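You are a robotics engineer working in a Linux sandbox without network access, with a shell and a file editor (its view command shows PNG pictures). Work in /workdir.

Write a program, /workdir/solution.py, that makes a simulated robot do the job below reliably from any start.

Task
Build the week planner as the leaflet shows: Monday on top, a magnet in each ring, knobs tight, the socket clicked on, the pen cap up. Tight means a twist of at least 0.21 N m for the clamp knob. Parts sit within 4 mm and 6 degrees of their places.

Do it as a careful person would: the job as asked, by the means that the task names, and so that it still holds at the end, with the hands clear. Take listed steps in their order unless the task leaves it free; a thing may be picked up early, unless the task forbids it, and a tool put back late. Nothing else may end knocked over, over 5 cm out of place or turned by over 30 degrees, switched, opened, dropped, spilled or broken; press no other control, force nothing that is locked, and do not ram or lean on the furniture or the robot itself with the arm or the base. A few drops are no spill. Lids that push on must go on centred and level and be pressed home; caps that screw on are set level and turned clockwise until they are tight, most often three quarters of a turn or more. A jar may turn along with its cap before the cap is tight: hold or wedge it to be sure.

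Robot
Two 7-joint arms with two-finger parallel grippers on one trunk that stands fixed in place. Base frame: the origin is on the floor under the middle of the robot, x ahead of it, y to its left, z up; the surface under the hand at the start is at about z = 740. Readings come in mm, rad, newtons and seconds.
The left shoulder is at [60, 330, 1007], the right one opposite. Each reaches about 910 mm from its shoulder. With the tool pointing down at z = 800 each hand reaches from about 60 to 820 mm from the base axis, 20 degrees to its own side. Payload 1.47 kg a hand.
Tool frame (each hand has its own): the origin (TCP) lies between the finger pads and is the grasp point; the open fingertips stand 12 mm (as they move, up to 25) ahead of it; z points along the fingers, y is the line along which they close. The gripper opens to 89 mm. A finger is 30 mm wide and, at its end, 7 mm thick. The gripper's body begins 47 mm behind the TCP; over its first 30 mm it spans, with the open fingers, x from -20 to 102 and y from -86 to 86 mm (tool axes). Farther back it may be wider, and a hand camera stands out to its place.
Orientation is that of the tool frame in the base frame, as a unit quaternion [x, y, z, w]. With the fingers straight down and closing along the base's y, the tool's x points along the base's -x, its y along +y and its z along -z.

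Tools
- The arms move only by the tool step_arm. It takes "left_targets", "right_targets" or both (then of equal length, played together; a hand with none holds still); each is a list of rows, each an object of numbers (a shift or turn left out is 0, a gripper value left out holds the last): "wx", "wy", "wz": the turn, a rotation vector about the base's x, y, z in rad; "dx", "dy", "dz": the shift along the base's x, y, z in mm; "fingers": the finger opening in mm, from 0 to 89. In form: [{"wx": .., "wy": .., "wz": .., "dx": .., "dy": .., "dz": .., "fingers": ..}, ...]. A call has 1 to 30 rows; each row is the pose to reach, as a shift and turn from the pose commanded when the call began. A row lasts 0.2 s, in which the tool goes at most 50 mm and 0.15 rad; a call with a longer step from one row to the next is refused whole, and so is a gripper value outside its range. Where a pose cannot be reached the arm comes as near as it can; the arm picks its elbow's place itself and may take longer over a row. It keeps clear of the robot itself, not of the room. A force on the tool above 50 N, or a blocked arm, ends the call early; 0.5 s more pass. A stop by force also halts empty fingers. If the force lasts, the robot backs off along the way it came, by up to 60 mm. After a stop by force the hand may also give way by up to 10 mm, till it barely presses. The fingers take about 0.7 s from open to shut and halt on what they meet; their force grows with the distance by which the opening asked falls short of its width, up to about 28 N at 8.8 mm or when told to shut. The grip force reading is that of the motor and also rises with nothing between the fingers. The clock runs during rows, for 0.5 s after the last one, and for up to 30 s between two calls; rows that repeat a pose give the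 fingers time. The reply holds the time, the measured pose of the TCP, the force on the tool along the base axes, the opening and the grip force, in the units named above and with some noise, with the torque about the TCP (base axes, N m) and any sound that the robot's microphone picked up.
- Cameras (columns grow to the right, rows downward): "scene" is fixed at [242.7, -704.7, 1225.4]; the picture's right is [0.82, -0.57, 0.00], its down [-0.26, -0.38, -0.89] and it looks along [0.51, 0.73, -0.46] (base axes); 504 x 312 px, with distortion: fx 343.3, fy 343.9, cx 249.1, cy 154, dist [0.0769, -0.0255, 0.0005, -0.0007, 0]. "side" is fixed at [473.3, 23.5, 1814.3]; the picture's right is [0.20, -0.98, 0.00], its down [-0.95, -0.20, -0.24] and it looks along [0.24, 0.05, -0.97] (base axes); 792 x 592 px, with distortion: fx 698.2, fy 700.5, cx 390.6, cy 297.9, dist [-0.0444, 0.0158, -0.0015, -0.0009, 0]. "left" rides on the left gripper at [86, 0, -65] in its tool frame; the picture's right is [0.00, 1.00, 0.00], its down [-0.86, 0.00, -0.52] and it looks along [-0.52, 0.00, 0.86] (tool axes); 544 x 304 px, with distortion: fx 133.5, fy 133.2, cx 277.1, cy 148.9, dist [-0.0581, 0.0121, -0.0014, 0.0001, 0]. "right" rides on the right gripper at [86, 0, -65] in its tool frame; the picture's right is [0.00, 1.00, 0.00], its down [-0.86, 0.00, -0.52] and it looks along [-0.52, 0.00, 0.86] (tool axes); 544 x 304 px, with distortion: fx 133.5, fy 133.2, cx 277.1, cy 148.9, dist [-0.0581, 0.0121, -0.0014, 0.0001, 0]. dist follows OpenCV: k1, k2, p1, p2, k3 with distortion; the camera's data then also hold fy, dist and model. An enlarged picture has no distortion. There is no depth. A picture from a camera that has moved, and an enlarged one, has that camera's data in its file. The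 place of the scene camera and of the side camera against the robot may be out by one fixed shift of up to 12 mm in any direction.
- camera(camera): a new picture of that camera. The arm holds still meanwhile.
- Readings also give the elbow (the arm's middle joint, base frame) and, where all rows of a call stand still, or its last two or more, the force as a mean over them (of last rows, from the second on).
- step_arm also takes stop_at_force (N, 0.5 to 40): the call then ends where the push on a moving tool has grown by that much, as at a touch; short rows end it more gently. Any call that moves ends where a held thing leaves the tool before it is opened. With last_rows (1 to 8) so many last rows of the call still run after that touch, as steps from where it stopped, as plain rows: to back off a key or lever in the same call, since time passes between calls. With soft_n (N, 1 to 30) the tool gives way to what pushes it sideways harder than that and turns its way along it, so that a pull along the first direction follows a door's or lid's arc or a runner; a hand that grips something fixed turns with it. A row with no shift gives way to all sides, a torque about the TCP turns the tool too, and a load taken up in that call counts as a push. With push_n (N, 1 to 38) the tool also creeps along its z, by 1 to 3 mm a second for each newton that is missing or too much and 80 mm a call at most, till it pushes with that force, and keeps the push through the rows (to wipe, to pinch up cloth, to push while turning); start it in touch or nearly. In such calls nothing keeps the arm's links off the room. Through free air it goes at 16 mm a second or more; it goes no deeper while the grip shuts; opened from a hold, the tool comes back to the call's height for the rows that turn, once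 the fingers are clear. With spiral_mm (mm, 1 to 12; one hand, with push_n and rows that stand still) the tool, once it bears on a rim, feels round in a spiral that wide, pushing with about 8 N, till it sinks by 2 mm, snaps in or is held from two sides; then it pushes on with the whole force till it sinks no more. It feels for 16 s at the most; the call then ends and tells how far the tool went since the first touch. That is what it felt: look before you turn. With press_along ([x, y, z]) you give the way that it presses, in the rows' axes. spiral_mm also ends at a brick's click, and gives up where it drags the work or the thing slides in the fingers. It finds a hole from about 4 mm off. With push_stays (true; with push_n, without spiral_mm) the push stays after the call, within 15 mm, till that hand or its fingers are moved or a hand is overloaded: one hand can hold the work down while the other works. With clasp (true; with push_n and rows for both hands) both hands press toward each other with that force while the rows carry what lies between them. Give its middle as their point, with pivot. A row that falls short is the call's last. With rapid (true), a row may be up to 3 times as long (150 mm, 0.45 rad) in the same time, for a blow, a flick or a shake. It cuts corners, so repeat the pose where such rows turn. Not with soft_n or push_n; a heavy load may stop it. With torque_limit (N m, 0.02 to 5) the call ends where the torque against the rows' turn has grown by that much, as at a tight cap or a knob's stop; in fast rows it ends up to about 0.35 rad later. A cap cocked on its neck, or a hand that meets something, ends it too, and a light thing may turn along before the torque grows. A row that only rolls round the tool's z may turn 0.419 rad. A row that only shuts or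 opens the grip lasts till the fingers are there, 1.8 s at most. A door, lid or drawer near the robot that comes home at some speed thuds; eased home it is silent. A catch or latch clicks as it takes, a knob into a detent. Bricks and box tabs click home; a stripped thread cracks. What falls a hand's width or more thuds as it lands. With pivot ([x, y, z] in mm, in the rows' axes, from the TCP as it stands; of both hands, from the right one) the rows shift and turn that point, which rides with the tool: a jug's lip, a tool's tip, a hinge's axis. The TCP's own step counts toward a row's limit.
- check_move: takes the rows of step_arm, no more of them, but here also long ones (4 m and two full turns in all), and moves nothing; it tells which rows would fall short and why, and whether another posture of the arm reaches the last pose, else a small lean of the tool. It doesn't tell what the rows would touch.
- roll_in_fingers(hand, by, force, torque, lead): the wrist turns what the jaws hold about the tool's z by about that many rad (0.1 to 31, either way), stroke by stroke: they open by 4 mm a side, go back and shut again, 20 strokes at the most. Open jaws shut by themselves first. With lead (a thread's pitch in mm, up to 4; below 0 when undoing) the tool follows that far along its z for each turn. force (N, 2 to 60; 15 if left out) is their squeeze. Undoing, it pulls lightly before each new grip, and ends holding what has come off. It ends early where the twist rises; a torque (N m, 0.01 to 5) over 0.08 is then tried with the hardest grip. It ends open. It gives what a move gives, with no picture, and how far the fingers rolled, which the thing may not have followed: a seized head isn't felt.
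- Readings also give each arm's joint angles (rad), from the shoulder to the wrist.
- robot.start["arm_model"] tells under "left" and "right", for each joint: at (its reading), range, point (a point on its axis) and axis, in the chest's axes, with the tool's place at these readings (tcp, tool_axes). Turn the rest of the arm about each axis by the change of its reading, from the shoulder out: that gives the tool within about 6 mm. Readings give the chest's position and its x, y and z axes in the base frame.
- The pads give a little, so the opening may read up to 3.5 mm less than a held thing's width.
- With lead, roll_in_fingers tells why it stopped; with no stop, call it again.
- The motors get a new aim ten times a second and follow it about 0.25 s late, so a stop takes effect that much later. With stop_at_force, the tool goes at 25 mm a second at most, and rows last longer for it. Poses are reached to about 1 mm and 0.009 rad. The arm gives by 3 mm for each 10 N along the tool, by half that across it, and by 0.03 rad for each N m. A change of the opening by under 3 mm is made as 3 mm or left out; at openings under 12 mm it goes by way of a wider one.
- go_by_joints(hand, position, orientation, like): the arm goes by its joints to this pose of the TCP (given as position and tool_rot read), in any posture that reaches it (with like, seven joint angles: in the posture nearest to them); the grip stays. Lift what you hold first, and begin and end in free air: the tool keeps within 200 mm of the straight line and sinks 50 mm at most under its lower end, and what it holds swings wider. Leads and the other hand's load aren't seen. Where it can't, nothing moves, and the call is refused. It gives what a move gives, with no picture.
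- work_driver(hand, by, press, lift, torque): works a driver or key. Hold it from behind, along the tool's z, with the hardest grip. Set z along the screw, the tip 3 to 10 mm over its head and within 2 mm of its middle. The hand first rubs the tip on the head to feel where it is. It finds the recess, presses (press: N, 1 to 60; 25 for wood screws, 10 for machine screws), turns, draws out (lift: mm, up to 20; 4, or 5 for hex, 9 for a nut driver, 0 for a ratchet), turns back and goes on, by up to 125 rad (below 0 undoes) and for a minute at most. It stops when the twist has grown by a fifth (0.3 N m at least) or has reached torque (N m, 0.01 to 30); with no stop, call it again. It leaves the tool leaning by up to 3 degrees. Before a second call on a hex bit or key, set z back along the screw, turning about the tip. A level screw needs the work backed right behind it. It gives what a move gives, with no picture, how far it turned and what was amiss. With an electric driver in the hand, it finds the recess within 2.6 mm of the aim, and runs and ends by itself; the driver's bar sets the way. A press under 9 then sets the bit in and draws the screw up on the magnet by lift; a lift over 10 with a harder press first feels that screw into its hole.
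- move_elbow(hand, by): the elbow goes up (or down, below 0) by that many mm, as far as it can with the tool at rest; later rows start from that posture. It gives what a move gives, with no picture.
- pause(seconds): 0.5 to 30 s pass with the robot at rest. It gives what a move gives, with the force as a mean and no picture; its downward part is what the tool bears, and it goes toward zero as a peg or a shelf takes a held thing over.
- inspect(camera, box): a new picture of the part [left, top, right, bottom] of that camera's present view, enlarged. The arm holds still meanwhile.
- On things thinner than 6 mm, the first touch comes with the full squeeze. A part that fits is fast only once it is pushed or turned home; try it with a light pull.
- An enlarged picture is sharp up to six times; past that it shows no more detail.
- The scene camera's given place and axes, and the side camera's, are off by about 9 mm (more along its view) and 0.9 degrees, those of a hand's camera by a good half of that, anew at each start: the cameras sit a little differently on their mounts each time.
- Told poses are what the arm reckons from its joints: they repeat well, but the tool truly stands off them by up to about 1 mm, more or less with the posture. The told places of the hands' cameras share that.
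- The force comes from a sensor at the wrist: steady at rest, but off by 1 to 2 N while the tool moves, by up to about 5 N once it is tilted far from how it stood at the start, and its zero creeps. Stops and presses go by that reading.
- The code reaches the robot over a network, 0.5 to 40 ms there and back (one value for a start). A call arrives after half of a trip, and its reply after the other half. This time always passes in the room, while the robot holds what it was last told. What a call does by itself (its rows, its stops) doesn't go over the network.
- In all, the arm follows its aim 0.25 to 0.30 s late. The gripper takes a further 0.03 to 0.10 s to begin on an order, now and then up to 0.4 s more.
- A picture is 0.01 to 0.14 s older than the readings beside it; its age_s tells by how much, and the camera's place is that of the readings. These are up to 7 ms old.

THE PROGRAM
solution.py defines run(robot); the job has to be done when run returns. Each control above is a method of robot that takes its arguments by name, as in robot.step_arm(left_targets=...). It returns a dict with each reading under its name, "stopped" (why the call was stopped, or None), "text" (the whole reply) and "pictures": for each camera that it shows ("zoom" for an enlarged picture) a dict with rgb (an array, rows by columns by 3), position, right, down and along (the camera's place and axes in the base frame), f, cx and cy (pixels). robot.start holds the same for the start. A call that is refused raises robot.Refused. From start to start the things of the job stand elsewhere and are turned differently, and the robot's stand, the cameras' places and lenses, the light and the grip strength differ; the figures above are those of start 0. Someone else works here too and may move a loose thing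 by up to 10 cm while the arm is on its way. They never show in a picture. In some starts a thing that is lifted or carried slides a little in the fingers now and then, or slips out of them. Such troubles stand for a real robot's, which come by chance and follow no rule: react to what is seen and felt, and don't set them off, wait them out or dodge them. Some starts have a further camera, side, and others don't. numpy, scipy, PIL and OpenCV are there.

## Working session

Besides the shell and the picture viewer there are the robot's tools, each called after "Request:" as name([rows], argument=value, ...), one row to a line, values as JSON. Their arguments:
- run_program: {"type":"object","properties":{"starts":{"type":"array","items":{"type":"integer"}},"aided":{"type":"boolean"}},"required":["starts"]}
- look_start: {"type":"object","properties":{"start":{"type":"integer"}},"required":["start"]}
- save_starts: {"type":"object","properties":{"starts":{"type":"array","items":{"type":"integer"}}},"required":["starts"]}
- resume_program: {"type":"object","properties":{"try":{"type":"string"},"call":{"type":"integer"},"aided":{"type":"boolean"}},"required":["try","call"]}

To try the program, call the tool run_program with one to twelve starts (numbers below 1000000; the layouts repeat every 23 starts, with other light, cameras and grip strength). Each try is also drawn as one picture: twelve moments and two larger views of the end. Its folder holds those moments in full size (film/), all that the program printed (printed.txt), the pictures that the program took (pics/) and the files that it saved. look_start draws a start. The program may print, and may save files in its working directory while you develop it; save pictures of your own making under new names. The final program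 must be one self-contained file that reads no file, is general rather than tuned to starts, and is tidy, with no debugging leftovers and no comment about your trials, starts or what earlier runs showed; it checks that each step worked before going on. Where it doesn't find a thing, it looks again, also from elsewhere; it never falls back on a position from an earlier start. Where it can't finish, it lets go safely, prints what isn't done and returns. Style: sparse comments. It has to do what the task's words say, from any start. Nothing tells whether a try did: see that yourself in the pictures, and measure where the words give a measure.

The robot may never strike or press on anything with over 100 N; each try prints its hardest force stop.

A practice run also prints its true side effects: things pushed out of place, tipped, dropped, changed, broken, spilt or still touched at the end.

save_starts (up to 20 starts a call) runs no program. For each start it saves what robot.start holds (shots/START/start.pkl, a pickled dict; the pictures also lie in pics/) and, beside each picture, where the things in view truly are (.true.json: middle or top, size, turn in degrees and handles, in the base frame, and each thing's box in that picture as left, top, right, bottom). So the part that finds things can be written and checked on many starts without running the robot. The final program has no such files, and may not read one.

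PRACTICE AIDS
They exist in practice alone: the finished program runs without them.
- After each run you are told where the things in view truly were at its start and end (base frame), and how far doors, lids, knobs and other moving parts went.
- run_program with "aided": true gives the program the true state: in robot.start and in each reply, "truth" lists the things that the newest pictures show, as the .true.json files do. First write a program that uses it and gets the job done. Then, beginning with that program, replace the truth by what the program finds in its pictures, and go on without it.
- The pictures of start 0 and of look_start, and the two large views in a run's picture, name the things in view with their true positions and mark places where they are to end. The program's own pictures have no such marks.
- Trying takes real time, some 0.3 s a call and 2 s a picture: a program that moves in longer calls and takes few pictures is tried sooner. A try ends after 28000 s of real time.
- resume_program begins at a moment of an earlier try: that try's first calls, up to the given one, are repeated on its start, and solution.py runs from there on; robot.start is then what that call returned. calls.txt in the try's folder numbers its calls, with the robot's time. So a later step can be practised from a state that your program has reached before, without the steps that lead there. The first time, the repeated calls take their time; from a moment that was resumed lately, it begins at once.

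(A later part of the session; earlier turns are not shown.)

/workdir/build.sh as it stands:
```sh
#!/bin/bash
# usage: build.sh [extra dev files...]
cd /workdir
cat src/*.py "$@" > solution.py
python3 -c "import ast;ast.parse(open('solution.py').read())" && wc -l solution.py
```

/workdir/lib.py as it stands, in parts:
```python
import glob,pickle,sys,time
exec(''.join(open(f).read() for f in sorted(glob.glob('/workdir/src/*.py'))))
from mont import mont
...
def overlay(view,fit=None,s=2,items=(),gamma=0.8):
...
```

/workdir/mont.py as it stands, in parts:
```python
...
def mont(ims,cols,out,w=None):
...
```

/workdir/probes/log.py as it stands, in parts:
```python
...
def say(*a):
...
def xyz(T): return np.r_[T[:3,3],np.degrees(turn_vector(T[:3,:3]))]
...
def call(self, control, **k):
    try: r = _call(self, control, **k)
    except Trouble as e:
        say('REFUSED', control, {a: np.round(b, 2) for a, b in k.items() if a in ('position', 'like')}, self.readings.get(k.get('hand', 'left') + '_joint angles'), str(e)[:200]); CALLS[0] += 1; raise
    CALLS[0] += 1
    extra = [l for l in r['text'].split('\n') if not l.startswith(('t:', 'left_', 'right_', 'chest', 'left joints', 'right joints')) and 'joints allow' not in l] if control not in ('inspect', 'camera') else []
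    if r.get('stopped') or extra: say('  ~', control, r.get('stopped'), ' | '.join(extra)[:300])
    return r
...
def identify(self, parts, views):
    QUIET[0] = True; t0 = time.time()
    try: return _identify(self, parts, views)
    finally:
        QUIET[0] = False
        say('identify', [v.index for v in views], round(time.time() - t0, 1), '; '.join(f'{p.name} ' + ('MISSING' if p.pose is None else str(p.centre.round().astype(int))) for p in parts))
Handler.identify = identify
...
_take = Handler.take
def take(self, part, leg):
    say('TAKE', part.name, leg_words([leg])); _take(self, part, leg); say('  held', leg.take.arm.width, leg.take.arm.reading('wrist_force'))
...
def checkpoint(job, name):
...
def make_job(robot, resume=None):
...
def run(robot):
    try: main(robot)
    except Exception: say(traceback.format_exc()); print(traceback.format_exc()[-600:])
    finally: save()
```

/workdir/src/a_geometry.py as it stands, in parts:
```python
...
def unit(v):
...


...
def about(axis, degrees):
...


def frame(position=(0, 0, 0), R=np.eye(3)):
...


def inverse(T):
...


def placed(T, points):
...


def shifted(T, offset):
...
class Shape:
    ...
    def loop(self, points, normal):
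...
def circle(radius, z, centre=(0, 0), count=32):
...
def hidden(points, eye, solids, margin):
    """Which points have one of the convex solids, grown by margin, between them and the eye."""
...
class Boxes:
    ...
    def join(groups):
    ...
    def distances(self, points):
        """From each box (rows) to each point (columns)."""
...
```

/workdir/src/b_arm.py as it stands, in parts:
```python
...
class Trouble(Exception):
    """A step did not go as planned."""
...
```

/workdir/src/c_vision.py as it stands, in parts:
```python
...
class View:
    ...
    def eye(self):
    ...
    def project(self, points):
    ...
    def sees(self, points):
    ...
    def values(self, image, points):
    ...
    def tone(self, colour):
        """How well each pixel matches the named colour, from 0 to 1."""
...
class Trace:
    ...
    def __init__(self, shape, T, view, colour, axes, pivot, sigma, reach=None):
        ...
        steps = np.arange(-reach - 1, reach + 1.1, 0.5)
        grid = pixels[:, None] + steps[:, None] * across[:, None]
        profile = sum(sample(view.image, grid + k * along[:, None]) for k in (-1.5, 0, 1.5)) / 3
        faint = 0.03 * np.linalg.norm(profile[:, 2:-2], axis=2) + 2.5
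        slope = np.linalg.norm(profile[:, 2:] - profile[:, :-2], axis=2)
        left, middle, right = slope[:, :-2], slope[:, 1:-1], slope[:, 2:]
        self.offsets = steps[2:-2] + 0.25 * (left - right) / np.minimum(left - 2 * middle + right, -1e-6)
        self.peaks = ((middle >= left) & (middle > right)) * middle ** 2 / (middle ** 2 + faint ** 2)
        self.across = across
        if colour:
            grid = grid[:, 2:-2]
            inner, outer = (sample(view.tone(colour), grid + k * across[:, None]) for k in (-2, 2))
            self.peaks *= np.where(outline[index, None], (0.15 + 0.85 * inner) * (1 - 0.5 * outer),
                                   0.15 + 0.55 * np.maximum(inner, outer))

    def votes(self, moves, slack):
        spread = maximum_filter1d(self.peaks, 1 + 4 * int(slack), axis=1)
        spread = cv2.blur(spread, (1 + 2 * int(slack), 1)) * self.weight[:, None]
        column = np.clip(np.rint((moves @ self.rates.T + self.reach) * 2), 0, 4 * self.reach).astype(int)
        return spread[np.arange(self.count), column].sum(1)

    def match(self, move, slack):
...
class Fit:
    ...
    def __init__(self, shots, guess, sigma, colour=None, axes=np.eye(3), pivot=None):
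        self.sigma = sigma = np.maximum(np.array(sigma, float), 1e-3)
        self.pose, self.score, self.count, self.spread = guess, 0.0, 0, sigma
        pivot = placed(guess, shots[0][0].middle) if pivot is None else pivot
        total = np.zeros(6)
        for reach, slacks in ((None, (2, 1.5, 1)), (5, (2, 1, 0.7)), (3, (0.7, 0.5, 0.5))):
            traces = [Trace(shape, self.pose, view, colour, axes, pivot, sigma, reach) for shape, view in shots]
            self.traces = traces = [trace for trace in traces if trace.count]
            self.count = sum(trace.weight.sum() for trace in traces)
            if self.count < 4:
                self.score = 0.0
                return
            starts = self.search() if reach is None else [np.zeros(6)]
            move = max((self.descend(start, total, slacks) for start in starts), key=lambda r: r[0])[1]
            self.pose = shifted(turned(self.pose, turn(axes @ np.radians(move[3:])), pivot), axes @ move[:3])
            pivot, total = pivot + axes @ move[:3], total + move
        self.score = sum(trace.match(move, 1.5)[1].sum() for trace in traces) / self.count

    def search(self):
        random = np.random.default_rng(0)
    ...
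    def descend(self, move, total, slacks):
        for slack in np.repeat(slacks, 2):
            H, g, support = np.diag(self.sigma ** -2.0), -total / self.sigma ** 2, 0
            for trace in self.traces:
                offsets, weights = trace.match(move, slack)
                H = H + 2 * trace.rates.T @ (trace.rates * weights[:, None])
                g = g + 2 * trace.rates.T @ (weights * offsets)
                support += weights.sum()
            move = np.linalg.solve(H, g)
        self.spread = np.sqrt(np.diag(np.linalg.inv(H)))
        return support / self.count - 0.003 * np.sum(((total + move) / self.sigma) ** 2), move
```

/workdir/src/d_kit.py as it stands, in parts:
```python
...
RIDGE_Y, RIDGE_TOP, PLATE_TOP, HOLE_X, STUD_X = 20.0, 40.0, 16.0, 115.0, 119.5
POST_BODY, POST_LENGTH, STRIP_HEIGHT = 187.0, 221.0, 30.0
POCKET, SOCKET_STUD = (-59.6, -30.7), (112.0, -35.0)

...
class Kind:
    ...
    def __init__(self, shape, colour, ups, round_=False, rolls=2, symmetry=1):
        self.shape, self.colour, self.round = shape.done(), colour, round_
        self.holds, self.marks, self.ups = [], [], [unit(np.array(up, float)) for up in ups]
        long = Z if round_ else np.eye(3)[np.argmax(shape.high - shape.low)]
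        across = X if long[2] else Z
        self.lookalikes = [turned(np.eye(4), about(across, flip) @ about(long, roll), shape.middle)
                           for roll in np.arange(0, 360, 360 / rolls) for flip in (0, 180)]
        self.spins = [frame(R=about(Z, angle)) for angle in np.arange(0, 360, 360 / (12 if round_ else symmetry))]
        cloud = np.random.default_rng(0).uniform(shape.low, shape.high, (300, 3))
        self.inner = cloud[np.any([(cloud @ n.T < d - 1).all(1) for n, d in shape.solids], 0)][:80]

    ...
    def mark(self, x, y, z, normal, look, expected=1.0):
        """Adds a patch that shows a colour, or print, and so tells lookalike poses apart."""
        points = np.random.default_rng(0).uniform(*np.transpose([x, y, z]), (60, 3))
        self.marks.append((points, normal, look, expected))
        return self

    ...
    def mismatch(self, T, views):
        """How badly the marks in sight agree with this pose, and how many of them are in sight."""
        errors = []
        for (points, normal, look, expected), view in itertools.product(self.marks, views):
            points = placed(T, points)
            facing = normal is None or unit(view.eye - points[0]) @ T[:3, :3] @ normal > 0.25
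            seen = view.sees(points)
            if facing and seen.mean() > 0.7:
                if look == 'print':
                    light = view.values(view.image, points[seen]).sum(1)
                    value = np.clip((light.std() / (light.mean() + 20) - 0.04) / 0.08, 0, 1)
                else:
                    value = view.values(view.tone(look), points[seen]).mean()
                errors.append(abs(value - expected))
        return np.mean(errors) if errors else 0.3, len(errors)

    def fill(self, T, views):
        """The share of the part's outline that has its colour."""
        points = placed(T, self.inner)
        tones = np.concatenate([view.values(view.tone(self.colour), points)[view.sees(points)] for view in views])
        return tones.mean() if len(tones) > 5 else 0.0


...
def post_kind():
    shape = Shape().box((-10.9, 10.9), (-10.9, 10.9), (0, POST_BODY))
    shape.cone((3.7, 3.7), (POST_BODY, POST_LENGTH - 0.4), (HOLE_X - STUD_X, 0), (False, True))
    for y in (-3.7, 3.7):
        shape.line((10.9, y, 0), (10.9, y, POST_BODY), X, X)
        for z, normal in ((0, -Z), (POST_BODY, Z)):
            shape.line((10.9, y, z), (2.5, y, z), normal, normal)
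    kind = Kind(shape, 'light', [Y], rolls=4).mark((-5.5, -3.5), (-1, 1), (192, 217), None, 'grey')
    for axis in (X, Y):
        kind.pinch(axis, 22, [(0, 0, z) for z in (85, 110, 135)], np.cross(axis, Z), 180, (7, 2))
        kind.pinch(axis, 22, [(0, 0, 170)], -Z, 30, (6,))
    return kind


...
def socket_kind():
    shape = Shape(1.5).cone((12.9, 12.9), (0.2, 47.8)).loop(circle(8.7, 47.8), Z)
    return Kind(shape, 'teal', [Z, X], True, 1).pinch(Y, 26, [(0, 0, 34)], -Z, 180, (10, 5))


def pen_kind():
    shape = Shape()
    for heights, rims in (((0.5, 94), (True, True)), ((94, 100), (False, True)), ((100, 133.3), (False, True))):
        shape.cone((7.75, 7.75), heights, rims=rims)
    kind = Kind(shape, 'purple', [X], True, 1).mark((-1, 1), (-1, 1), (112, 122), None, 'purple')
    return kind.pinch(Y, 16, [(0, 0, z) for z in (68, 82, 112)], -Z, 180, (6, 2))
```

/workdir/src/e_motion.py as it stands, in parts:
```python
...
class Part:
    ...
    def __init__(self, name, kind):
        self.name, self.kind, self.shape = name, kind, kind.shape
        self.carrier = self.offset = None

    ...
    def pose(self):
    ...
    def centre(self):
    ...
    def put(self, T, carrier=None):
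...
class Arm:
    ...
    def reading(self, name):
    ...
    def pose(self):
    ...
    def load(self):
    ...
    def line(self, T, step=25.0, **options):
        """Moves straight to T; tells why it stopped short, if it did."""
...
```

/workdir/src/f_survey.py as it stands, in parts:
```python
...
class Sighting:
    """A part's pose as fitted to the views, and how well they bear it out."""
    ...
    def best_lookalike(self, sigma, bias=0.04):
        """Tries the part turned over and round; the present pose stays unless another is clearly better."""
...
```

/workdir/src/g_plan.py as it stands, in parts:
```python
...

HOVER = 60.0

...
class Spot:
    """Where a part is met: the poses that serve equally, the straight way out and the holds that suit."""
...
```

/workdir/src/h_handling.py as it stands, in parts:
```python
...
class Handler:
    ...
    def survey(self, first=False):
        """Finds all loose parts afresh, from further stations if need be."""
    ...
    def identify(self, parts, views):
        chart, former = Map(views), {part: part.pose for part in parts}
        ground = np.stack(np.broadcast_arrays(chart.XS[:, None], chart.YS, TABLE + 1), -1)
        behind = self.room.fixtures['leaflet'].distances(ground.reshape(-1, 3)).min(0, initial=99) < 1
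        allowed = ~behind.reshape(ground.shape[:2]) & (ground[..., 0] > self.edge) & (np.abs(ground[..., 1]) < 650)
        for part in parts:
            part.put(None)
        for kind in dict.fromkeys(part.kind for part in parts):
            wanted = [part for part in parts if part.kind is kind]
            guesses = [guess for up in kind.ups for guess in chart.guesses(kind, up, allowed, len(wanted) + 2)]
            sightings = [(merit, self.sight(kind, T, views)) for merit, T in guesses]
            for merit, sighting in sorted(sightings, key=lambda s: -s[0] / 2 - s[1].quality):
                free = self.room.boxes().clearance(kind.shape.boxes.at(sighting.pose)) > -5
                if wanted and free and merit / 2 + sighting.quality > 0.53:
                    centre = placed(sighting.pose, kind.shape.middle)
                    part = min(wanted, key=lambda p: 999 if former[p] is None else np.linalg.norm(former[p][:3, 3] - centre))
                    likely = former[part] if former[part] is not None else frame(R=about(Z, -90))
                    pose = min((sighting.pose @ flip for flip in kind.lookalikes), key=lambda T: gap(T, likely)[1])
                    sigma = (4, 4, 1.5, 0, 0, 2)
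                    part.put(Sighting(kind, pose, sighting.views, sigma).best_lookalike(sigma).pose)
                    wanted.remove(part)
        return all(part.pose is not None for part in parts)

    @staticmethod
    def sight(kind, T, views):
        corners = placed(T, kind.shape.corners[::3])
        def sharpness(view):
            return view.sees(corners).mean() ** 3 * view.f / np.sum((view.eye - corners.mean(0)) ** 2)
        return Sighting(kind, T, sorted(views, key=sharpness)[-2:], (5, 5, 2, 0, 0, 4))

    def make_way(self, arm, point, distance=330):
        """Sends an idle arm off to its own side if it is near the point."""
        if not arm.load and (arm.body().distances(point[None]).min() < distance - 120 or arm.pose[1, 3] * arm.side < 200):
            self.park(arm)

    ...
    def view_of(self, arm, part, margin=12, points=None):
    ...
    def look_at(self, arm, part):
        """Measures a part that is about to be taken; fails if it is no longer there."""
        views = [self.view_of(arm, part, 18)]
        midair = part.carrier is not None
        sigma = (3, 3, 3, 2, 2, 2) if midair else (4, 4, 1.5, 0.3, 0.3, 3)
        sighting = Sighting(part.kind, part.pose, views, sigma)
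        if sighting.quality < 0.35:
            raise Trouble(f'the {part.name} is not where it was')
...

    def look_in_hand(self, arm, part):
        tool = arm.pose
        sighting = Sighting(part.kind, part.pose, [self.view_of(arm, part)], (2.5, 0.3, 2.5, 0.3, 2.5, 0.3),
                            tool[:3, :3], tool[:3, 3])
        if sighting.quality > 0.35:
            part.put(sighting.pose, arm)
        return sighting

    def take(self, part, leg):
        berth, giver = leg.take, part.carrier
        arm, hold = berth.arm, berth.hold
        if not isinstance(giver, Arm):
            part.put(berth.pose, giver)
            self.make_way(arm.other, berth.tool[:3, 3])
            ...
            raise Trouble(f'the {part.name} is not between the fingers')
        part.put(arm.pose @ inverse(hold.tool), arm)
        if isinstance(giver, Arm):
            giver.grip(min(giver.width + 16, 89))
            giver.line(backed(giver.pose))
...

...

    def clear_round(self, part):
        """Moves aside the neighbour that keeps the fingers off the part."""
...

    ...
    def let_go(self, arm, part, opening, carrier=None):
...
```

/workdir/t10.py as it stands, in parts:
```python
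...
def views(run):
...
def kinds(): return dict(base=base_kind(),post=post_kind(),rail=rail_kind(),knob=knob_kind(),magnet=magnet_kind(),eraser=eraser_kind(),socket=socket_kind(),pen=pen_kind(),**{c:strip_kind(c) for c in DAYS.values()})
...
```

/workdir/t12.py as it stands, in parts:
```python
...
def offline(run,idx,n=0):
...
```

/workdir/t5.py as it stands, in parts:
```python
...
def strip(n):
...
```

View /workdir/tmp/m.png

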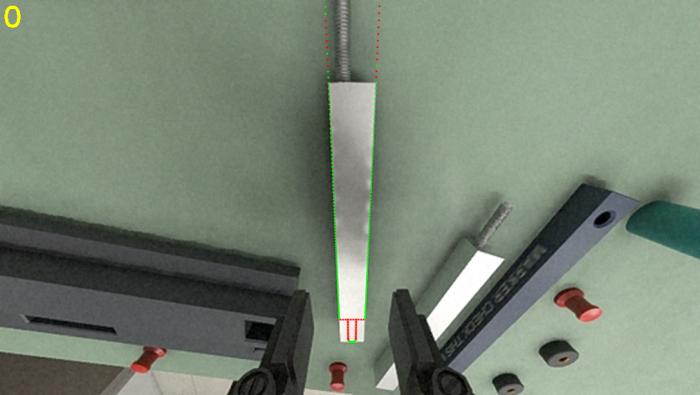

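```bash
cd /workdir && python3 - <<'EOF'
def sub(f,a,b):
    s=open(f).read(); assert s.count(a)==1,(f,a,s.count(a)); open(f,'w').write(s.replace(a,b))
sub('src/d_kit.py',""".mark((-5.5, -3.5), (-1, 1), (192, 217), None, 'grey')
""",""".mark((-5.5, -3.5), (-1, 1), (194, 215), None, 'grey')
    kind.mark((3, 7), (-1, 1), (196, 215), None, 'grey', 0).mark((-7, 7), (-7, 7), (5, 25), None, 'grey')
""")
EOF
cat > t13.py <<'EOF'
from t12 import *
import json
def truth(n):
    out={}
    for f in glob.glob(f'/workdir/shots/{n%23}/pics/*.true.json'):
        d=json.load(open(f)); d=d if isinstance(d,list) else d.get('things',d)
        for t in d:
            if 'middle' in t: out[tuple(t['middle'])]=t
    return out
def check(run,verbose=False):
    n=int(run.split('start')[1]); V=views(run)
    idx=[i for i,v in enumerate(V) if abs(v.p['tool'][2,3]-1020)<3][:6]
    job,vs,chart=offline(run,idx); t0=time.time(); job.identify(job.room.parts,vs); P=np.array(list(truth(n)))
    out=[]
    for p in job.room.parts:
        if p.pose is None: out.append(p.name+' MISSING'); continue
        d=np.linalg.norm(P-p.centre,axis=1).min(); R=p.pose[:3,:3]; nm=p.name.split()[-1]
        ok={'base':R[1,0]<-.8,'post':R[0,2]>.9 and R[1,0]<-.9,'rail':abs(R[2,2])>.9,'strip':R[1,0]<-.8 and R[2,2]>.9,'pen':R[1,2]<-.9}.get(nm,R[2,2]>.9)
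        if not ok or (d>3.5 and nm not in('knob','socket')): out.append(f'{p.name} d{d:.1f} x{R[:,0].round(1)} z{R[:,2].round(1)}')
    print(run,'%.0fs'%(time.time()-t0),'; '.join(out))
if __name__=='__main__':
    for run in sys.argv[1:]: check(run)
EOF
python3 t13.py 012_start0 011_start0 011_start4 011_start7 011_start8
```

```text
Traceback (most recent call last):
  File "/workdir/t13.py", line 22, in <module>
    for run in sys.argv[1:]: check(run)
                             ~~~~~^^^^^
  File "/workdir/t13.py", line 17, in check
    d=np.linalg.norm(P-p.centre,axis=1).min(); R=p.pose[:3,:3]; nm=p.name.split()[-1]
                     ~^~~~~~~~~
ValueError: operands could not be broadcast together with shapes (0,) (3,) 
```

```bash
cd /workdir && ls shots/0 shots/0/pics; head -c 500 shots/0/*side*.true.json shots/0/pics/*side*.true.json 2>/dev/null
```

```text
shots/0:
pics
start.pkl

shots/0/pics:
000_left.json
000_left.png
000_left.true.json
000_right.json
000_right.png
000_right.true.json
000_scene.json
000_scene.png
000_scene.true.json
000_side.json
000_side.png
000_side.true.json
==> shots/0/pics/000_side.true.json <==
{"time_s": 0.0, "things": [{"name": "planner base", "centre": [698.0, 77.0, 760.0], "size": [270.0, 120.0, 40.0], "yaw": -81.0, "tilt": 0, "foot_top_z": [740.0, 780.0], "box": [302, 279, 481, 366]}, {"name": "grooved post", "centre": [729.0, -130.0, 751.0], "size": [22.0, 22.0, 221.0], "yaw": -76.0, "tilt": 90, "foot_top_z": [740.0, 762.0], "box": [514, 261, 539, 403]}, {"name": "grooved post", "centre": [659.0, -221.0, 751.0], "size": [22.0, 22.0, 221.0], "yaw": -94.0, "tilt": 90, "foot_top_z":
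```

```bash
cd /workdir && sed -i "s/if 'middle' in t: out\[tuple(t\['middle'\])\]=t/out[tuple(t['centre'])]=t/" t13.py && python3 t13.py 012_start0 011_start0 011_start4 011_start7 011_start8
```

```text
012_start0 8s head rail d1.4 x[-1.   0.1 -0. ] z[-0.1 -1.  -0. ]; Monday strip d5.8 x[-0. -1.  0.] z[-0.  0.  1.]; pen d1.8 x[-0.  0.  1.] z[ 0.  1. -0.]; eraser d6.7 x[ 0.8 -0.5 -0. ] z[-0. -0.  1.]
011_start0 8s head rail d2.4 x[ 1.  -0.1  0. ] z[-0.1 -1.  -0. ]; Friday strip d6.4 x[ 0. -1.  0.] z[-0.  0.  1.]; Tuesday strip d3.7 x[ 0.3 -1.   0. ] z[-0.  0.  1.]; Monday strip d5.9 x[-0. -1.  0.] z[-0.  0.  1.]; pen d3.1 x[-0.  0.  1.] z[-0.  1. -0.]; eraser d6.3 x[ 0.8 -0.5 -0. ] z[-0. -0.  1.]Traceback (most recent call last):
  File "/workdir/t13.py", line 22, in <module>
    for run in sys.argv[1:]: check(run)
                             ~~~~~^^^^^
  File "/workdir/t13.py", line 13, in check
    job,vs,chart=offline(run,idx); t0=time.time(); job.identify(job.room.parts,vs); P=np.array(list(truth(n)))
                 ~~~~~~~^^^^^^^^^
  File "/workdir/t12.py", line 6, in offline
    chart=Map(vs); job.edge=chart.table_edge(); job.room.fixtures.update(leaflet=chart.leaflet(), rack=chart.rack(job.edge))
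                            ~~~~~~~~~~~~~~~~^^
  File "<string>", line 966, in table_edge
  File "<string>", line 953, in tone
AttributeError: 'float' object has no attribute 'astype'
```

```bash
cd /workdir && cat > t14.py <<'EOF'
from t12 import *
run=sys.argv[1]; V=views(run); idx=[i for i,v in enumerate(V) if abs(v.p['tool'][2,3]-1020)<3][:6]
job,vs,chart=offline(run,idx)
_b=Sighting.best_lookalike; ims=[]
def b(self,sigma,bias=0.04):
    if self.kind.colour in sys.argv[2:]:
        for s in [self]+[Sighting(self.kind,self.pose@f,self.views,sigma) for f in self.kind.lookalikes[1:]]:
            print(self.kind.colour,s.pose[:3,0].round(1),s.pose[:3,2].round(1),'q %.2f sc %.2f mm %.2f n %d'%(s.quality,s.fit.score,s.mismatch,s.marks),placed(s.pose,s.kind.shape.middle))
        v=self.views[-1]; im=overlay(v,s=3); u=(v.project(placed(self.pose,self.kind.shape.corners))*3).astype(int); lo=np.maximum(u.min(0)-20,0); hi=u.max(0)+20; im=im[lo[1]:hi[1],lo[0]:hi[0]]
        ims.append(im if im.shape[1]>im.shape[0] else np.ascontiguousarray(np.rot90(im)))
    return _b(self,sigma,bias)
Sighting.best_lookalike=b
job.identify(job.room.parts,vs); mont(ims,1,'tmp/m.png')
EOF
python3 t14.py 012_start0 navy purple
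```

```text
navy [ 1.  -0.1  0. ] [-0. -0.  1.] q 0.66 sc 0.66 mm 0.98 n 1 [ 656.62 -275.29  749.7 ]
navy [-1.   0.1 -0. ] [-0. -0.  1.] q 0.66 sc 0.66 mm 1.00 n 1 [ 656.62 -275.29  749.7 ]
navy [ 1.  -0.1  0. ] [-0.1 -1.  -0. ] q 0.54 sc 0.54 mm 0.00 n 1 [ 656.5  -276.38  748.73]
navy [-1.   0.1 -0. ] [0.1 1.  0. ] q 0.54 sc 0.54 mm 0.00 n 1 [ 656.5  -276.38  748.73]
navy [ 1.  -0.1  0. ] [ 0.  0. -1.] q 0.66 sc 0.66 mm 1.00 n 1 [ 656.62 -275.29  749.7 ]
navy [-1.   0.1 -0. ] [ 0.  0. -1.] q 0.66 sc 0.66 mm 1.00 n 1 [ 656.62 -275.29  749.7 ]
navy [ 1.  -0.1  0. ] [0.1 1.  0. ] q 0.54 sc 0.54 mm 0.00 n 1 [ 656.5  -276.38  748.73]
navy [-1.   0.1 -0. ] [-0.1 -1.  -0. ] q 0.54 sc 0.54 mm 0.00 n 1 [ 656.5  -276.38  748.73]
purple [-0.  0.  1.] [ 0.  1. -0.] q 0.59 sc 0.59 mm 0.00 n 2 [824.54 319.77 749.28]
purple [-0.  0.  1.] [-0. -1.  0.] q 0.63 sc 0.63 mm 0.25 n 2 [824.66 319.89 749.08]
```

View /workdir/tmp/m.png

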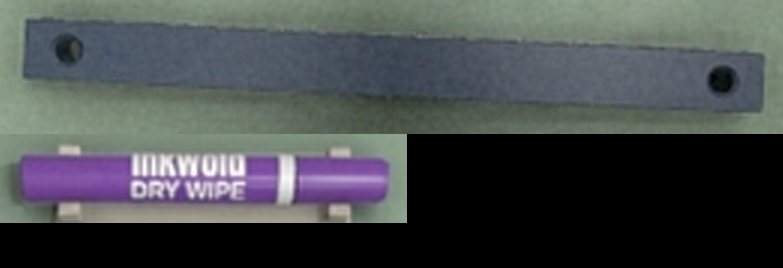

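```bash
cd /workdir && cat > ed.py <<'EOF'
import glob
def sub(a,b,f=None):
    fs=[f] if f else [g for g in glob.glob('/workdir/src/*.py') if a in open(g).read()]
    assert len(fs)==1,(a,fs)
    s=open(fs[0]).read(); assert s.count(a)==1,(fs,a,s.count(a)); open(fs[0],'w').write(s.replace(a,b))
def span(a,b,new):
    """replace from the start of a up to the start of b (b=None: end of file)"""
    fs=[g for g in glob.glob('/workdir/src/*.py') if a in open(g).read()]; assert len(fs)==1,(a,fs)
    s=open(fs[0]).read(); assert s.count(a)==1,(a,s.count(a)); i=s.index(a); j=len(s) if b is None else s.index(b,i+1); open(fs[0],'w').write(s[:i]+new+s[j:])
EOF
python3 - <<'EOF'
from ed import *
sub("""        spread = cv2.blur(spread, (1 + 2 * int(slack), 1)) * self.weight[:, None]""","""        spread = cv2.blur(spread, (1 + 2 * int(slack), 1)) * (self.weight * self.stake)[:, None]""")
sub("""        self.across = across
""","")
sub("""            starts = self.search() if""","""            self.share_out()
            starts = self.search() if""")
sub("""        self.score = sum(trace.match(move, 1.5)[1].sum() for trace in traces) / self.count

""",'''        self.score = sum(trace.match(move, 1.5)[1] @ trace.stake for trace in traces) / self.count

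    def share_out(self):
        """Gives more say to edges that alone fix a direction, such as the ends of a long part."""
        H = np.diag(self.sigma ** -2.0) + sum(t.rates.T @ (t.rates * t.weight[:, None]) for t in self.traces)
        levers = [np.sum(t.rates @ np.linalg.inv(H) * t.rates, 1) for t in self.traces]
        mean = sum(lever @ t.weight for lever, t in zip(levers, self.traces)) / self.count
        for lever, trace in zip(levers, self.traces):
            trace.stake = 0.5 + 0.5 * lever / mean

''')
sub("support += weights.sum()","support += weights @ trace.stake")
span("""            points = placed(T, points)
            facing""","        return np.mean(errors) if","""            points = placed(T, points)
            sight = unit(view.eye - points[0])
            if self.round:
                points = points + self.shape.high[0] * unit(sight - T[:3, 2] * (sight @ T[:3, 2]))
            seen = view.sees(points)
            if seen.mean() > 0.7 and (normal is None or sight @ T[:3, :3] @ normal > 0.25):
                if look == 'print':
                    light = view.values(view.image, points[seen]).sum(1)
                    value = np.clip((np.abs(np.diff(light)).mean() / (light.mean() + 20) - 0.04) / 0.08, 0, 1)
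                else:
                    value = view.values(view.tone(look), points[seen]).mean()
                errors.append(abs(value - expected))
""")
sub("self.marks.append((points, normal, look, expected))","self.marks.append((points[points[:, 0].argsort()], normal, look, expected))")
sub(".mark((-1, 1), (-1, 1), (112, 122), None, 'purple')",".mark((-2, 2), (-2, 2), (96, 98), None, 'purple', 0)")
sub("""        long = Z if round_ else np.eye(3)[np.argmax(shape.high - shape.low)]
""","""        self.long = long = Z if round_ else np.eye(3)[np.argmax(shape.high - shape.low)]
        self.length = (shape.high - shape.low) @ long
""")
sub("""    def fill(self, T, views):""",'''    def slid(self, T, view):
        """The pose, shifted along a long part's length, at which its colour ends where the part does."""
        along = self.inner @ self.long
        low, high = along.min() - 1, along.max() + 1
        section, depth = self.inner - np.outer(along, self.long), np.linspace(0, 14, len(along))[:, None] * self.long
        within = np.vstack([section + low * self.long + depth, section + high * self.long - depth])
        beyond = np.vstack([section + low * self.long - depth, section + high * self.long + depth])

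        def contrast(shift):
            pose = T @ frame(shift * self.long)
            bare = beyond[~hidden(beyond, placed(inverse(pose), view.eye), self.shape.solids[:1], 0)]
            tones = [(view.values(view.tone(self.colour), p) - 0.5) @ view.sees(p) if len(p) else 0
                     for p in (placed(pose, within), placed(pose, bare))]
            return tones[0] - tones[1] - 0.15 * abs(shift) - 12 * (shift != 0)

        return T @ frame(max(range(-60, 61, 2), key=contrast) * self.long)

    def fill(self, T, views):''')
sub("""        cloud = np.random.default_rng(0).uniform(shape.low, shape.high, (300, 3))
""","""        cloud = np.random.default_rng(0).uniform(shape.low, shape.high, (400, 3))
""")
sub("""        return Sighting(kind, T, sorted(views, key=sharpness)[-2:], (5, 5, 2, 0, 0, 4))""",
"""        return Sighting(kind, T, sorted(views, key=sharpness)[-2:], (5, 5, 1, 0, 0, 4))""")
sub("""    @staticmethod
    def sight(kind, T, views):
        corners = placed(T, kind.shape.corners[::3])
""","""    def sight(self, kind, T, views):
        if self.room.fixtures['rack'].distances(placed(T, [kind.shape.middle])).min(initial=9) < 1:
            T = shifted(T, RACK_FLOOR * Z)
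        corners = placed(T, kind.shape.corners[::3])

""")
sub("""np.sum((view.eye - corners.mean(0)) ** 2)
""","""np.sum((view.eye - corners.mean(0)) ** 2)

""")
sub("sigma = (4, 4, 1.5, 0, 0, 2)","sigma = (4, 4, 0.5, 0, 0, 2)")
sub("POCKET, SOCKET_STUD = (-59.6, -30.7), (112.0, -35.0)","POCKET, SOCKET_STUD, RACK_FLOOR = (-59.6, -30.7), (112.0, -35.0), 4.0")
EOF
sed -n '/def slid/,/def fill/p' src/d_kit.py >/dev/null; sed -i "s/idx=\[i for i,v in enumerate(V) if abs(v.p\['tool'\]\[2,3\]-1020)<3\]\[:6\]/idx=[i for i,v in enumerate(V) if abs(v.p['tool'][2,3]-1020)<3][:6]\n    if not idx: return/" t13.py; python3 t13.py 012_start0 011_start0 011_start7 011_start8
```

```text
012_start0 9s socket d129.1 x[1. 0. 0.] z[ 0.  0. -1.]
011_start0 9s pen d4.4 x[-0.  0.  1.] z[ 0. -1.  0.]; socket d128.2 x[1. 0. 0.] z[ 0.  0. -1.]; eraser d3.7 x[ 0.8 -0.5 -0. ] z[-0. -0.  1.]
011_start7 9s Wednesday strip d0.3 x[-0. -1.  0.] z[ 1. -0.  0.]; Tuesday strip d1.7 x[ 0. -1.  0.] z[-1. -0.  0.]; magnet d4.2 x[1. 0. 0.] z[-0. -0.  1.]
011_start8 10s Wednesday strip d4.1 x[-0. -1.  0.] z[-0.  0.  1.]; pen d6.8 x[-0. -0.  1.] z[-0. -1. -0.]
```

```bash
cd /workdir && python3 - <<'EOF'
from ed import *
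sub(".loop(circle(8.7, 47.8), Z)",".loop(circle(8.7, 47.8), Z).loop(circle(7, 0.2), -Z)")
span('''        """Measures a part that is about to be taken''',"    def look_in_hand",'''        """Measures a part where it lies or is held; fails if it is no longer there."""
        view, kind = self.view_of(arm, part, 18), part.kind
        sigma = (3, 3, 3, 2, 2, 2) if isinstance(part.carrier, Arm) else (4, 4, 1.5, 0.3, 0.3, 3)
        sighting = Sighting(kind, kind.slid(part.pose, view) if kind.length > 120 else part.pose, [view], sigma)
        if sighting.quality < 0.35:
            raise Trouble(f'the {part.name} is not where it was')
        best = sighting.best_lookalike(np.array(sigma) / 2, 0.15) if sighting.marks and sighting.mismatch > 0.3 else sighting
        part.put(best.pose, part.carrier)
        if best is not sighting:
            raise Trouble(f'the {part.name} lies another way round')

''')
span("    def look_in_hand","    def take(",'''    def look_in_hand(self, arm, part):
        """Measures how the part sits in the fingers; fails if it has slipped out."""
        if arm.width < part.width - 4.5 or arm.width < 2:
            part.put(None)
            raise Trouble(f'the {part.name} has slipped out')
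        tool, view, kind = arm.pose, self.view_of(arm, part), part.kind
        guess = kind.slid(part.pose, view) if kind.length > 120 else part.pose
        sighting = Sighting(kind, guess, [view], (2.5, 0.3, 2.5, 0.3, 2.5, 0.3), tool[:3, :3], tool[:3, 3])
        if sighting.quality > 0.3:
            part.put(sighting.pose, arm)
        return sighting

''')
sub("""        part.put(arm.pose @ inverse(hold.tool), arm)
""","""        part.put(arm.pose @ inverse(hold.tool), arm)
        part.width = hold.width
""")
sub("self.carrier = self.offset = None","self.carrier = self.offset = self.width = None")
sub("""    def clear_round(""",'''    def attempt(self, step, *arguments):
        """Runs a step; after a mishap it frees the hands, looks round again and repeats it."""
        for _ in range(TRIES - 1):
            try:
                return step(*arguments)
            except Trouble:
                self.recover()
        return step(*arguments)

    def recover(self):
        self.survey()

    def clear_round(''')
sub("HOVER = 60.0","HOVER, TRIES = 60.0, 5")
EOF
python3 t13.py 012_start0 011_start0
cat > probes/p13.py <<'EOF'
def feel(arm, T, **k):
    s = arm.line(T, 1, **k); say('   feel', bool(s), arm.pose[:3,3], arm.reading('wrist_force'), arm.reading('ft_torque')); return s
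def main(robot):
    job = make_job(robot, ('012_start0', 104)); base = job.base
    for p in job.room.parts[1:]: p.put(None)
    job.survey()
    posts = sorted(job.posts, key=lambda p: -p.centre[1])
    for post, side in zip(posts, (1, -1)):
        seat = frame((side * HOLE_X, RIDGE_Y, 4), about(Z, 90 + 90 * side))
        berth = job.attempt(job.bring, post, Spot([base.pose @ seat], 50 * Z)); arm = berth.arm
        checkpoint(job, 'hover')
        tool = base.pose @ seat @ inverse(post.offset)
        arm.line(shifted(tool, 42 * Z), 3); say('err', xyz(inverse(base.pose @ seat) @ post.pose), arm.reading('wrist_force'))
        for h in (34, 28, 20, 10, -3):
            s = feel(arm, shifted(tool, h * Z), stop_at_force=8); say('err', xyz(inverse(base.pose @ seat) @ post.pose))
            if s: break
        job.let_go(arm, post, berth.opening, base)
        v = job.view_of(arm, post); Sighting(post.kind, post.pose, [v], (2, 2, 2, 1, 1, 1))
        v = job.view_of(arm, base); Sighting(base.kind, base.pose, [v], (2, 2, 0.5, 0, 0, 1))
        checkpoint(job, 'post')
EOF
python3 - <<'EOF'
s=open('/workdir/probes/log.py').read()
s=s.replace("say('  ~', control, r.get('stopped'), ' | '.join(extra)[:300])","say('  ~', control, ' | '.join(extra).replace('the force on the tool changed by as much as was asked; the commanded pose now lies on the row\\'s line, as far along as the tool got', 'TOUCH')[:300])")
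s=s.replace("'; '.join(f'{p.name} '","'; '.join(f'{p.name[:4]} '")
s=s.replace("except Exception: say(traceback.format_exc()); print(traceback.format_exc()[-600:])","except Exception: say('CRASH', ' | '.join(l.strip() for l in traceback.format_exc().split('\\n') if '~~' not in l and '^^' not in l)[-700:]); print('crash')")
open('/workdir/probes/log.py','w').write(s)
EOF
./build.sh probes/log.py probes/p13.py
```

```text
012_start0 8s 
011_start0 8s pen d4.4 x[-0.  0.  1.] z[ 0. -1.  0.]; eraser d3.7 x[ 0.8 -0.5 -0. ] z[-0. -0.  1.]
1612 solution.py
```

Request:
resume_program(try="012_start0", call=104)

```text
start 0: the program ran to its end; ended at 239 s after 88 calls; force stops 0; side effects: none; picture: runs/014_start0/film.png
truly, at the start (base frame, mm): planner base middle [698.0, 77.0, 760.0], turned -81.0 degrees; grooved post middle [729.0, -130.0, 751.0], turned -76.0 degrees; grooved post middle [659.0, -221.0, 751.0], turned -94.0 degrees; head rail middle [656.0, -276.0, 750.0], turned -3.0 degrees; day strip middle [716.0, 355.0, 759.0], turned -90.0 degrees; pin magnet middle [548.0, 205.0, 751.0], turned -91.0 degrees; day strip middle [537.0, 368.0, 755.0], turned -92.0 degrees; pin magnet middle [584.0, 122.0, 751.0], turned -78.0 degrees; day strip middle [758.0, 366.0, 759.0], turned -84.0 degrees; pin magnet middle [530.0, 45.0, 751.0], turned -82.0 degrees; day strip middle [609.0, 347.0, 759.0], turned -74.0 degrees; pin magnet middle [587.0, 61.0, 751.0], turned -53.0 degrees; day strip middle [665.0, 370.0, 759.0], turned -90.0 degrees; pin magnet middle [557.0, -29.0, 751.0], turned -122.0 degrees; planner pen middle [825.0, 320.0, 751.0], turned -180.0 degrees; mini eraser middle [911.0, -341.0, 753.0], turned -33.0 degrees
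truly, at the end (base frame, mm): planner base middle [620.0, 36.0, 760.0], turned -90.0 degrees; grooved post middle [783.0, -161.0, 751.0], turned -76.0 degrees; grooved post middle [659.0, -221.0, 751.0], turned -94.0 degrees; head rail middle [656.0, -276.0, 750.0], turned -3.0 degrees; day strip middle [716.0, 355.0, 759.0], turned -90.0 degrees; pin magnet middle [548.0, 205.0, 751.0], turned -91.0 degrees; day strip middle [537.0, 368.0, 755.0], turned -92.0 degrees; pin magnet middle [522.0, -420.0, 752.0], turned -18.0 degrees; day strip middle [758.0, 366.0, 759.0], turned -84.0 degrees; pin magnet middle [530.0, 45.0, 751.0], turned -82.0 degrees; day strip middle [609.0, 347.0, 759.0], turned -74.0 degrees; pin magnet middle [542.0, -159.0, 752.0], turned -22.0 degrees; day strip middle [665.0, 370.0, 759.0], turned -90.0 degrees; pin magnet middle [703.0, -340.0, 752.0], turned -123.0 degrees; planner pen middle [825.0, 320.0, 751.0], turned -180.0 degrees; mini eraser middle [911.0, -341.0, 753.0], turned -33.0 degrees
crash
```

```bash
cd /workdir && cut -c1-300 runs/014_start0/dev.txt | grep -v identify
```

```text
[117] handover post right c3.9 h[  0. -22.  79.] o42 [ 700 -137  772] z[ 0.25  0.06 -0.97] x[0.9 0.2 0.3] -> [607 -26 920] z[ 0.39  0.73 -0.56] x[-0.9  0.3 -0.3] + left c3.1 h[ 17.   0. 140.] o42 [573  26 900] z[ 0.22 -0.72 -0.66] x[ 0.8 -0.3  0.6] -> [640 -62 884] z[ 0.   -0.97 -0.26] x[-0.   0.3 -
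[117] TAKE post right c3.9 h[  0. -22.  79.] o42 [ 700 -137  772] z[ 0.25  0.06 -0.97] x[0.9 0.2 0.3] -> [607 -26 920] z[ 0.39  0.73 -0.56] x[-0.9  0.3 -0.3]
[120]   see post [6] q 0.48 n 198 mm 0.46 d [-5.12 -0.98  0.51] [-0.01  0.02  0.05]
[120]   see post [6] q 0.56 n 194 mm 0.35 d [-0.13 -0.02  0.09] [-0.    0.   -0.01]
[120]   see post [6] q 0.47 n 199 mm 0.47 d [0.04 0.02 0.09] [-0.  0.  0.]
[120]   see post [6] q 0.33 n 347 mm 0.20 d [-0.16 -0.03  0.1 ] [-0.    0.   -0.01]
[120]   see post [6] q 0.47 n 199 mm 0.48 d [0.06 0.02 0.12] [-0.  0.  0.]
[120]   see post [6] q 0.56 n 194 mm 0.30 d [-0.14 -0.03  0.1 ] [-0.  0. -0.]
[120]   see post [6] q 0.36 n 334 mm 0.54 d [-4.09 -1.   -0.06] [-0.01  0.02  0.01]
[120]   see post [6] q 0.55 n 197 mm 0.48 d [-0.15 -0.03  0.09] [-0.  0. -0.]
[120] TROUBLE the post lies another way round
[135] handover post right c3.5 h[  0. -22.  79.] o42 [ 700 -136  772] z[ 0.25  0.06 -0.97] x[0.9 0.2 0.3] -> [581 -29 929] z[-0.05  0.99  0.09] x[ 0.4  0.1 -0.9] + left c3.5 h[  0.  17. 140.] o42 [599  29 891] z[ 0.05 -0.99 -0.09] x[ 0.4  0.1 -0.9] -> [623 -78 884] z[ 0.97  0.   -0.26] x[0.3 0.  1. 
[135] TAKE post right c3.5 h[  0. -22.  79.] o42 [ 700 -136  772] z[ 0.25  0.06 -0.97] x[0.9 0.2 0.3] -> [581 -29 929] z[-0.05  0.99  0.09] x[ 0.4  0.1 -0.9]
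[138]   see post [13] q 0.56 n 195 mm 0.53 d [-10.12  -3.18  -0.36] [-0.01  0.06 -0.07]
[138]   see post [13] q 0.82 n 190 mm 0.31 d [-3.16 -0.77  0.57] [-0.01  0.04 -0.04]
[138]   see post [13] q 0.55 n 196 mm 0.56 d [-1.74 -0.42 -0.01] [-0.    0.01 -0.  ]
[138]   see post [13] q 0.56 n 339 mm 0.21 d [-3.16 -0.77  0.57] [-0.01  0.04 -0.04]
[138]   see post [13] q 0.56 n 195 mm 0.57 d [-0.17 -0.04  0.03] [-0.    0.   -0.01]
[138]   see post [13] q 0.83 n 190 mm 0.31 d [-3.16 -0.77  0.56] [-0.01  0.04 -0.04]
[138]   see post [13] q 0.37 n 334 mm 0.54 d [1.51 0.38 0.08] [ 0.   -0.   -0.01]
[138]   see post [13] q 0.81 n 193 mm 0.45 d [-3.16 -0.77  0.57] [-0.01  0.04 -0.04]
[138] TROUBLE the post lies another way round
[153] handover post right c3.4 h[  0. -22.  79.] o42 [ 699 -137  773] z[ 0.25  0.06 -0.97] x[0.9 0.2 0.3] -> [581 -29 929] z[-0.05  0.99  0.09] x[ 0.4  0.1 -0.9] + left c3.5 h[  0.  17. 140.] o42 [599  29 891] z[ 0.05 -0.99 -0.09] x[ 0.4  0.1 -0.9] -> [623 -78 884] z[ 0.97  0.   -0.26] x[0.3 0.  1. 
[153] TAKE post right c3.4 h[  0. -22.  79.] o42 [ 699 -137  773] z[ 0.25  0.06 -0.97] x[0.9 0.2 0.3] -> [581 -29 929] z[-0.05  0.99  0.09] x[ 0.4  0.1 -0.9]
[156]   see post [20] q 0.52 n 199 mm 0.38 d [-1.97 -0.41 -0.81] [-0.01  0.04 -0.13]
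[156]   see post [20] q 0.56 n 195 mm 0.37 d [ 0.7   0.16 -0.1 ] [-0.    0.01  0.03]
[156]   see post [20] q 0.49 n 200 mm 0.48 d [ 0.25  0.06 -0.09] [-0.    0.01  0.  ]
[156]   see post [20] q 0.33 n 347 mm 0.23 d [ 0.46  0.1  -0.09] [-0.    0.01  0.03]
[156]   see post [20] q 0.49 n 198 mm 0.47 d [-0.39 -0.1  -0.11] [-0.    0.01  0.  ]
[156]   see post [20] q 0.55 n 195 mm 0.35 d [ 0.45  0.1  -0.09] [-0.    0.02  0.03]
[156]   see post [20] q 0.30 n 338 mm 0.37 d [ 0.2   0.05 -0.1 ] [-0.    0.01 -0.  ]
[156]   see post [20] q 0.55 n 198 mm 0.52 d [ 0.64  0.15 -0.09] [-0.    0.01  0.03]
[158]   ~ step_arm stopped in row 8 (right hand): TOUCH
[159] TROUBLE something is in the way of the post
[174] handover post right c2.8 h[  0. -17.  85.] o42 [ 634 -218  769] z[ 0.  0. -1.] x[ 1.  -0.1  0. ] -> [580 -20 930] z[-0.05  0.99  0.1 ] x[ 0.4  0.1 -0.9] + left c3.5 h[  0.  17. 135.] o42 [600  20 890] z[ 0.05 -0.99 -0.1 ] x[ 0.4  0.1 -0.9] -> [623 -78 879] z[ 1.  0. -0.] x[ 0. -0.  1.] 0.3s
[174] TAKE post right c2.8 h[  0. -17.  85.] o42 [ 634 -218  769] z[ 0.  0. -1.] x[ 1.  -0.1  0. ] -> [580 -20 930] z[-0.05  0.99  0.1 ] x[ 0.4  0.1 -0.9]
[177]   see post [27] q 0.51 n 211 mm 0.51 d [-7.93  0.5  -0.53] [-0.   -0.05 -0.05]
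[177]   see post [27] q 0.86 n 174 mm 0.30 d [-1.17  0.1   0.29] [ 0.01  0.05 -0.03]
[177]   see post [27] q 0.54 n 203 mm 0.51 d [-0.61  0.05 -0.09] [-0.   -0.01  0.  ]
[177]   see post [27] q 0.57 n 315 mm 0.15 d [-1.17  0.1   0.29] [ 0.01  0.05 -0.03]
[177]   see post [27] q 0.52 n 212 mm 0.56 d [-0.01  0.   -0.08] [-0.   -0.01  0.  ]
[177]   see post [27] q 0.86 n 174 mm 0.33 d [-1.17  0.1   0.29] [ 0.    0.05 -0.03]
[177]   see post [27] q 0.38 n 327 mm 0.52 d [ 0.63 -0.05 -0.06] [-0.   -0.01  0.  ]
[177]   see post [27] q 0.84 n 177 mm 0.50 d [-1.17  0.1   0.29] [ 0.01  0.05 -0.03]
[177] TROUBLE the post lies another way round
[189] handover post right c4.1 h[  0. -22.  79.] o42 [ 753 -167  772] z[ 0.25  0.06 -0.97] x[0.9 0.2 0.3] -> [607 -26 920] z[ 0.39  0.73 -0.56] x[-0.9  0.3 -0.3] + left c3.1 h[ 17.   0. 140.] o42 [573  26 900] z[ 0.22 -0.72 -0.66] x[ 0.8 -0.3  0.6] -> [640 -62 884] z[ 0.   -0.97 -0.26] x[-0.   0.3 -
[189] TAKE post right c4.1 h[  0. -22.  79.] o42 [ 753 -167  772] z[ 0.25  0.06 -0.97] x[0.9 0.2 0.3] -> [607 -26 920] z[ 0.39  0.73 -0.56] x[-0.9  0.3 -0.3]
[192]   see post [34] q 0.53 n 195 mm 0.52 d [-10.4   -2.91   0.25] [-0.01  0.05 -0.03]
[192]   see post [34] q 0.81 n 191 mm 0.34 d [-3.06 -0.74  0.66] [-0.01  0.05 -0.04]
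[192]   see post [34] q 0.53 n 197 mm 0.56 d [-1.66 -0.4   0.09] [-0.    0.01  0.  ]
[192]   see post [34] q 0.55 n 340 mm 0.20 d [-3.05 -0.74  0.64] [-0.01  0.05 -0.04]
[192]   see post [34] q 0.53 n 195 mm 0.57 d [-0.09 -0.02  0.13] [-0.  0.  0.]
[192]   see post [34] q 0.81 n 190 mm 0.29 d [-3.05 -0.74  0.63] [-0.01  0.05 -0.04]
[192]   see post [34] q 0.36 n 334 mm 0.54 d [1.56 0.39 0.18] [ 0. -0.  0.]
[192]   see post [34] q 0.80 n 194 mm 0.44 d [-3.06 -0.74  0.65] [-0.01  0.05 -0.04]
[192] TROUBLE the post lies another way round
[192] CRASH , in run | try: main(robot) | File "solution.py", line 1602, in main | berth = job.attempt(job.bring, post, Spot([base.pose @ seat], 50 * Z)); arm = berth.arm | File "solution.py", line 1393, in attempt | return step(*arguments) | File "solution.py", line 1371, in bring | self.take(part,
```

```bash
cd /workdir && python3 - <<'EOF'
from t10 import *
V=views('014_start0'); K=kinds(); k=K['post']; ims=[]
for i in (6,27):
    v=V[i]; name,g,T,s,a=v.p['fits'][0]
    im=overlay(v,items=[(k.shape,T)],s=2)
    for (pts,n,look,e),c in zip(k.marks,((255,0,0),(0,255,255),(255,0,255))):
        for u in v.project(placed(T,pts)): cv2.circle(im,tuple((u*2).astype(int)),2,c,-1)
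    ims+= [im,cv2.cvtColor(cv2.resize((v.tone('grey')*255).astype(np.uint8),None,fx=2,fy=2),cv2.COLOR_GRAY2BGR)]
mont(ims,2,'tmp/m.png',620)
EOF
```

```text
(no output)
```

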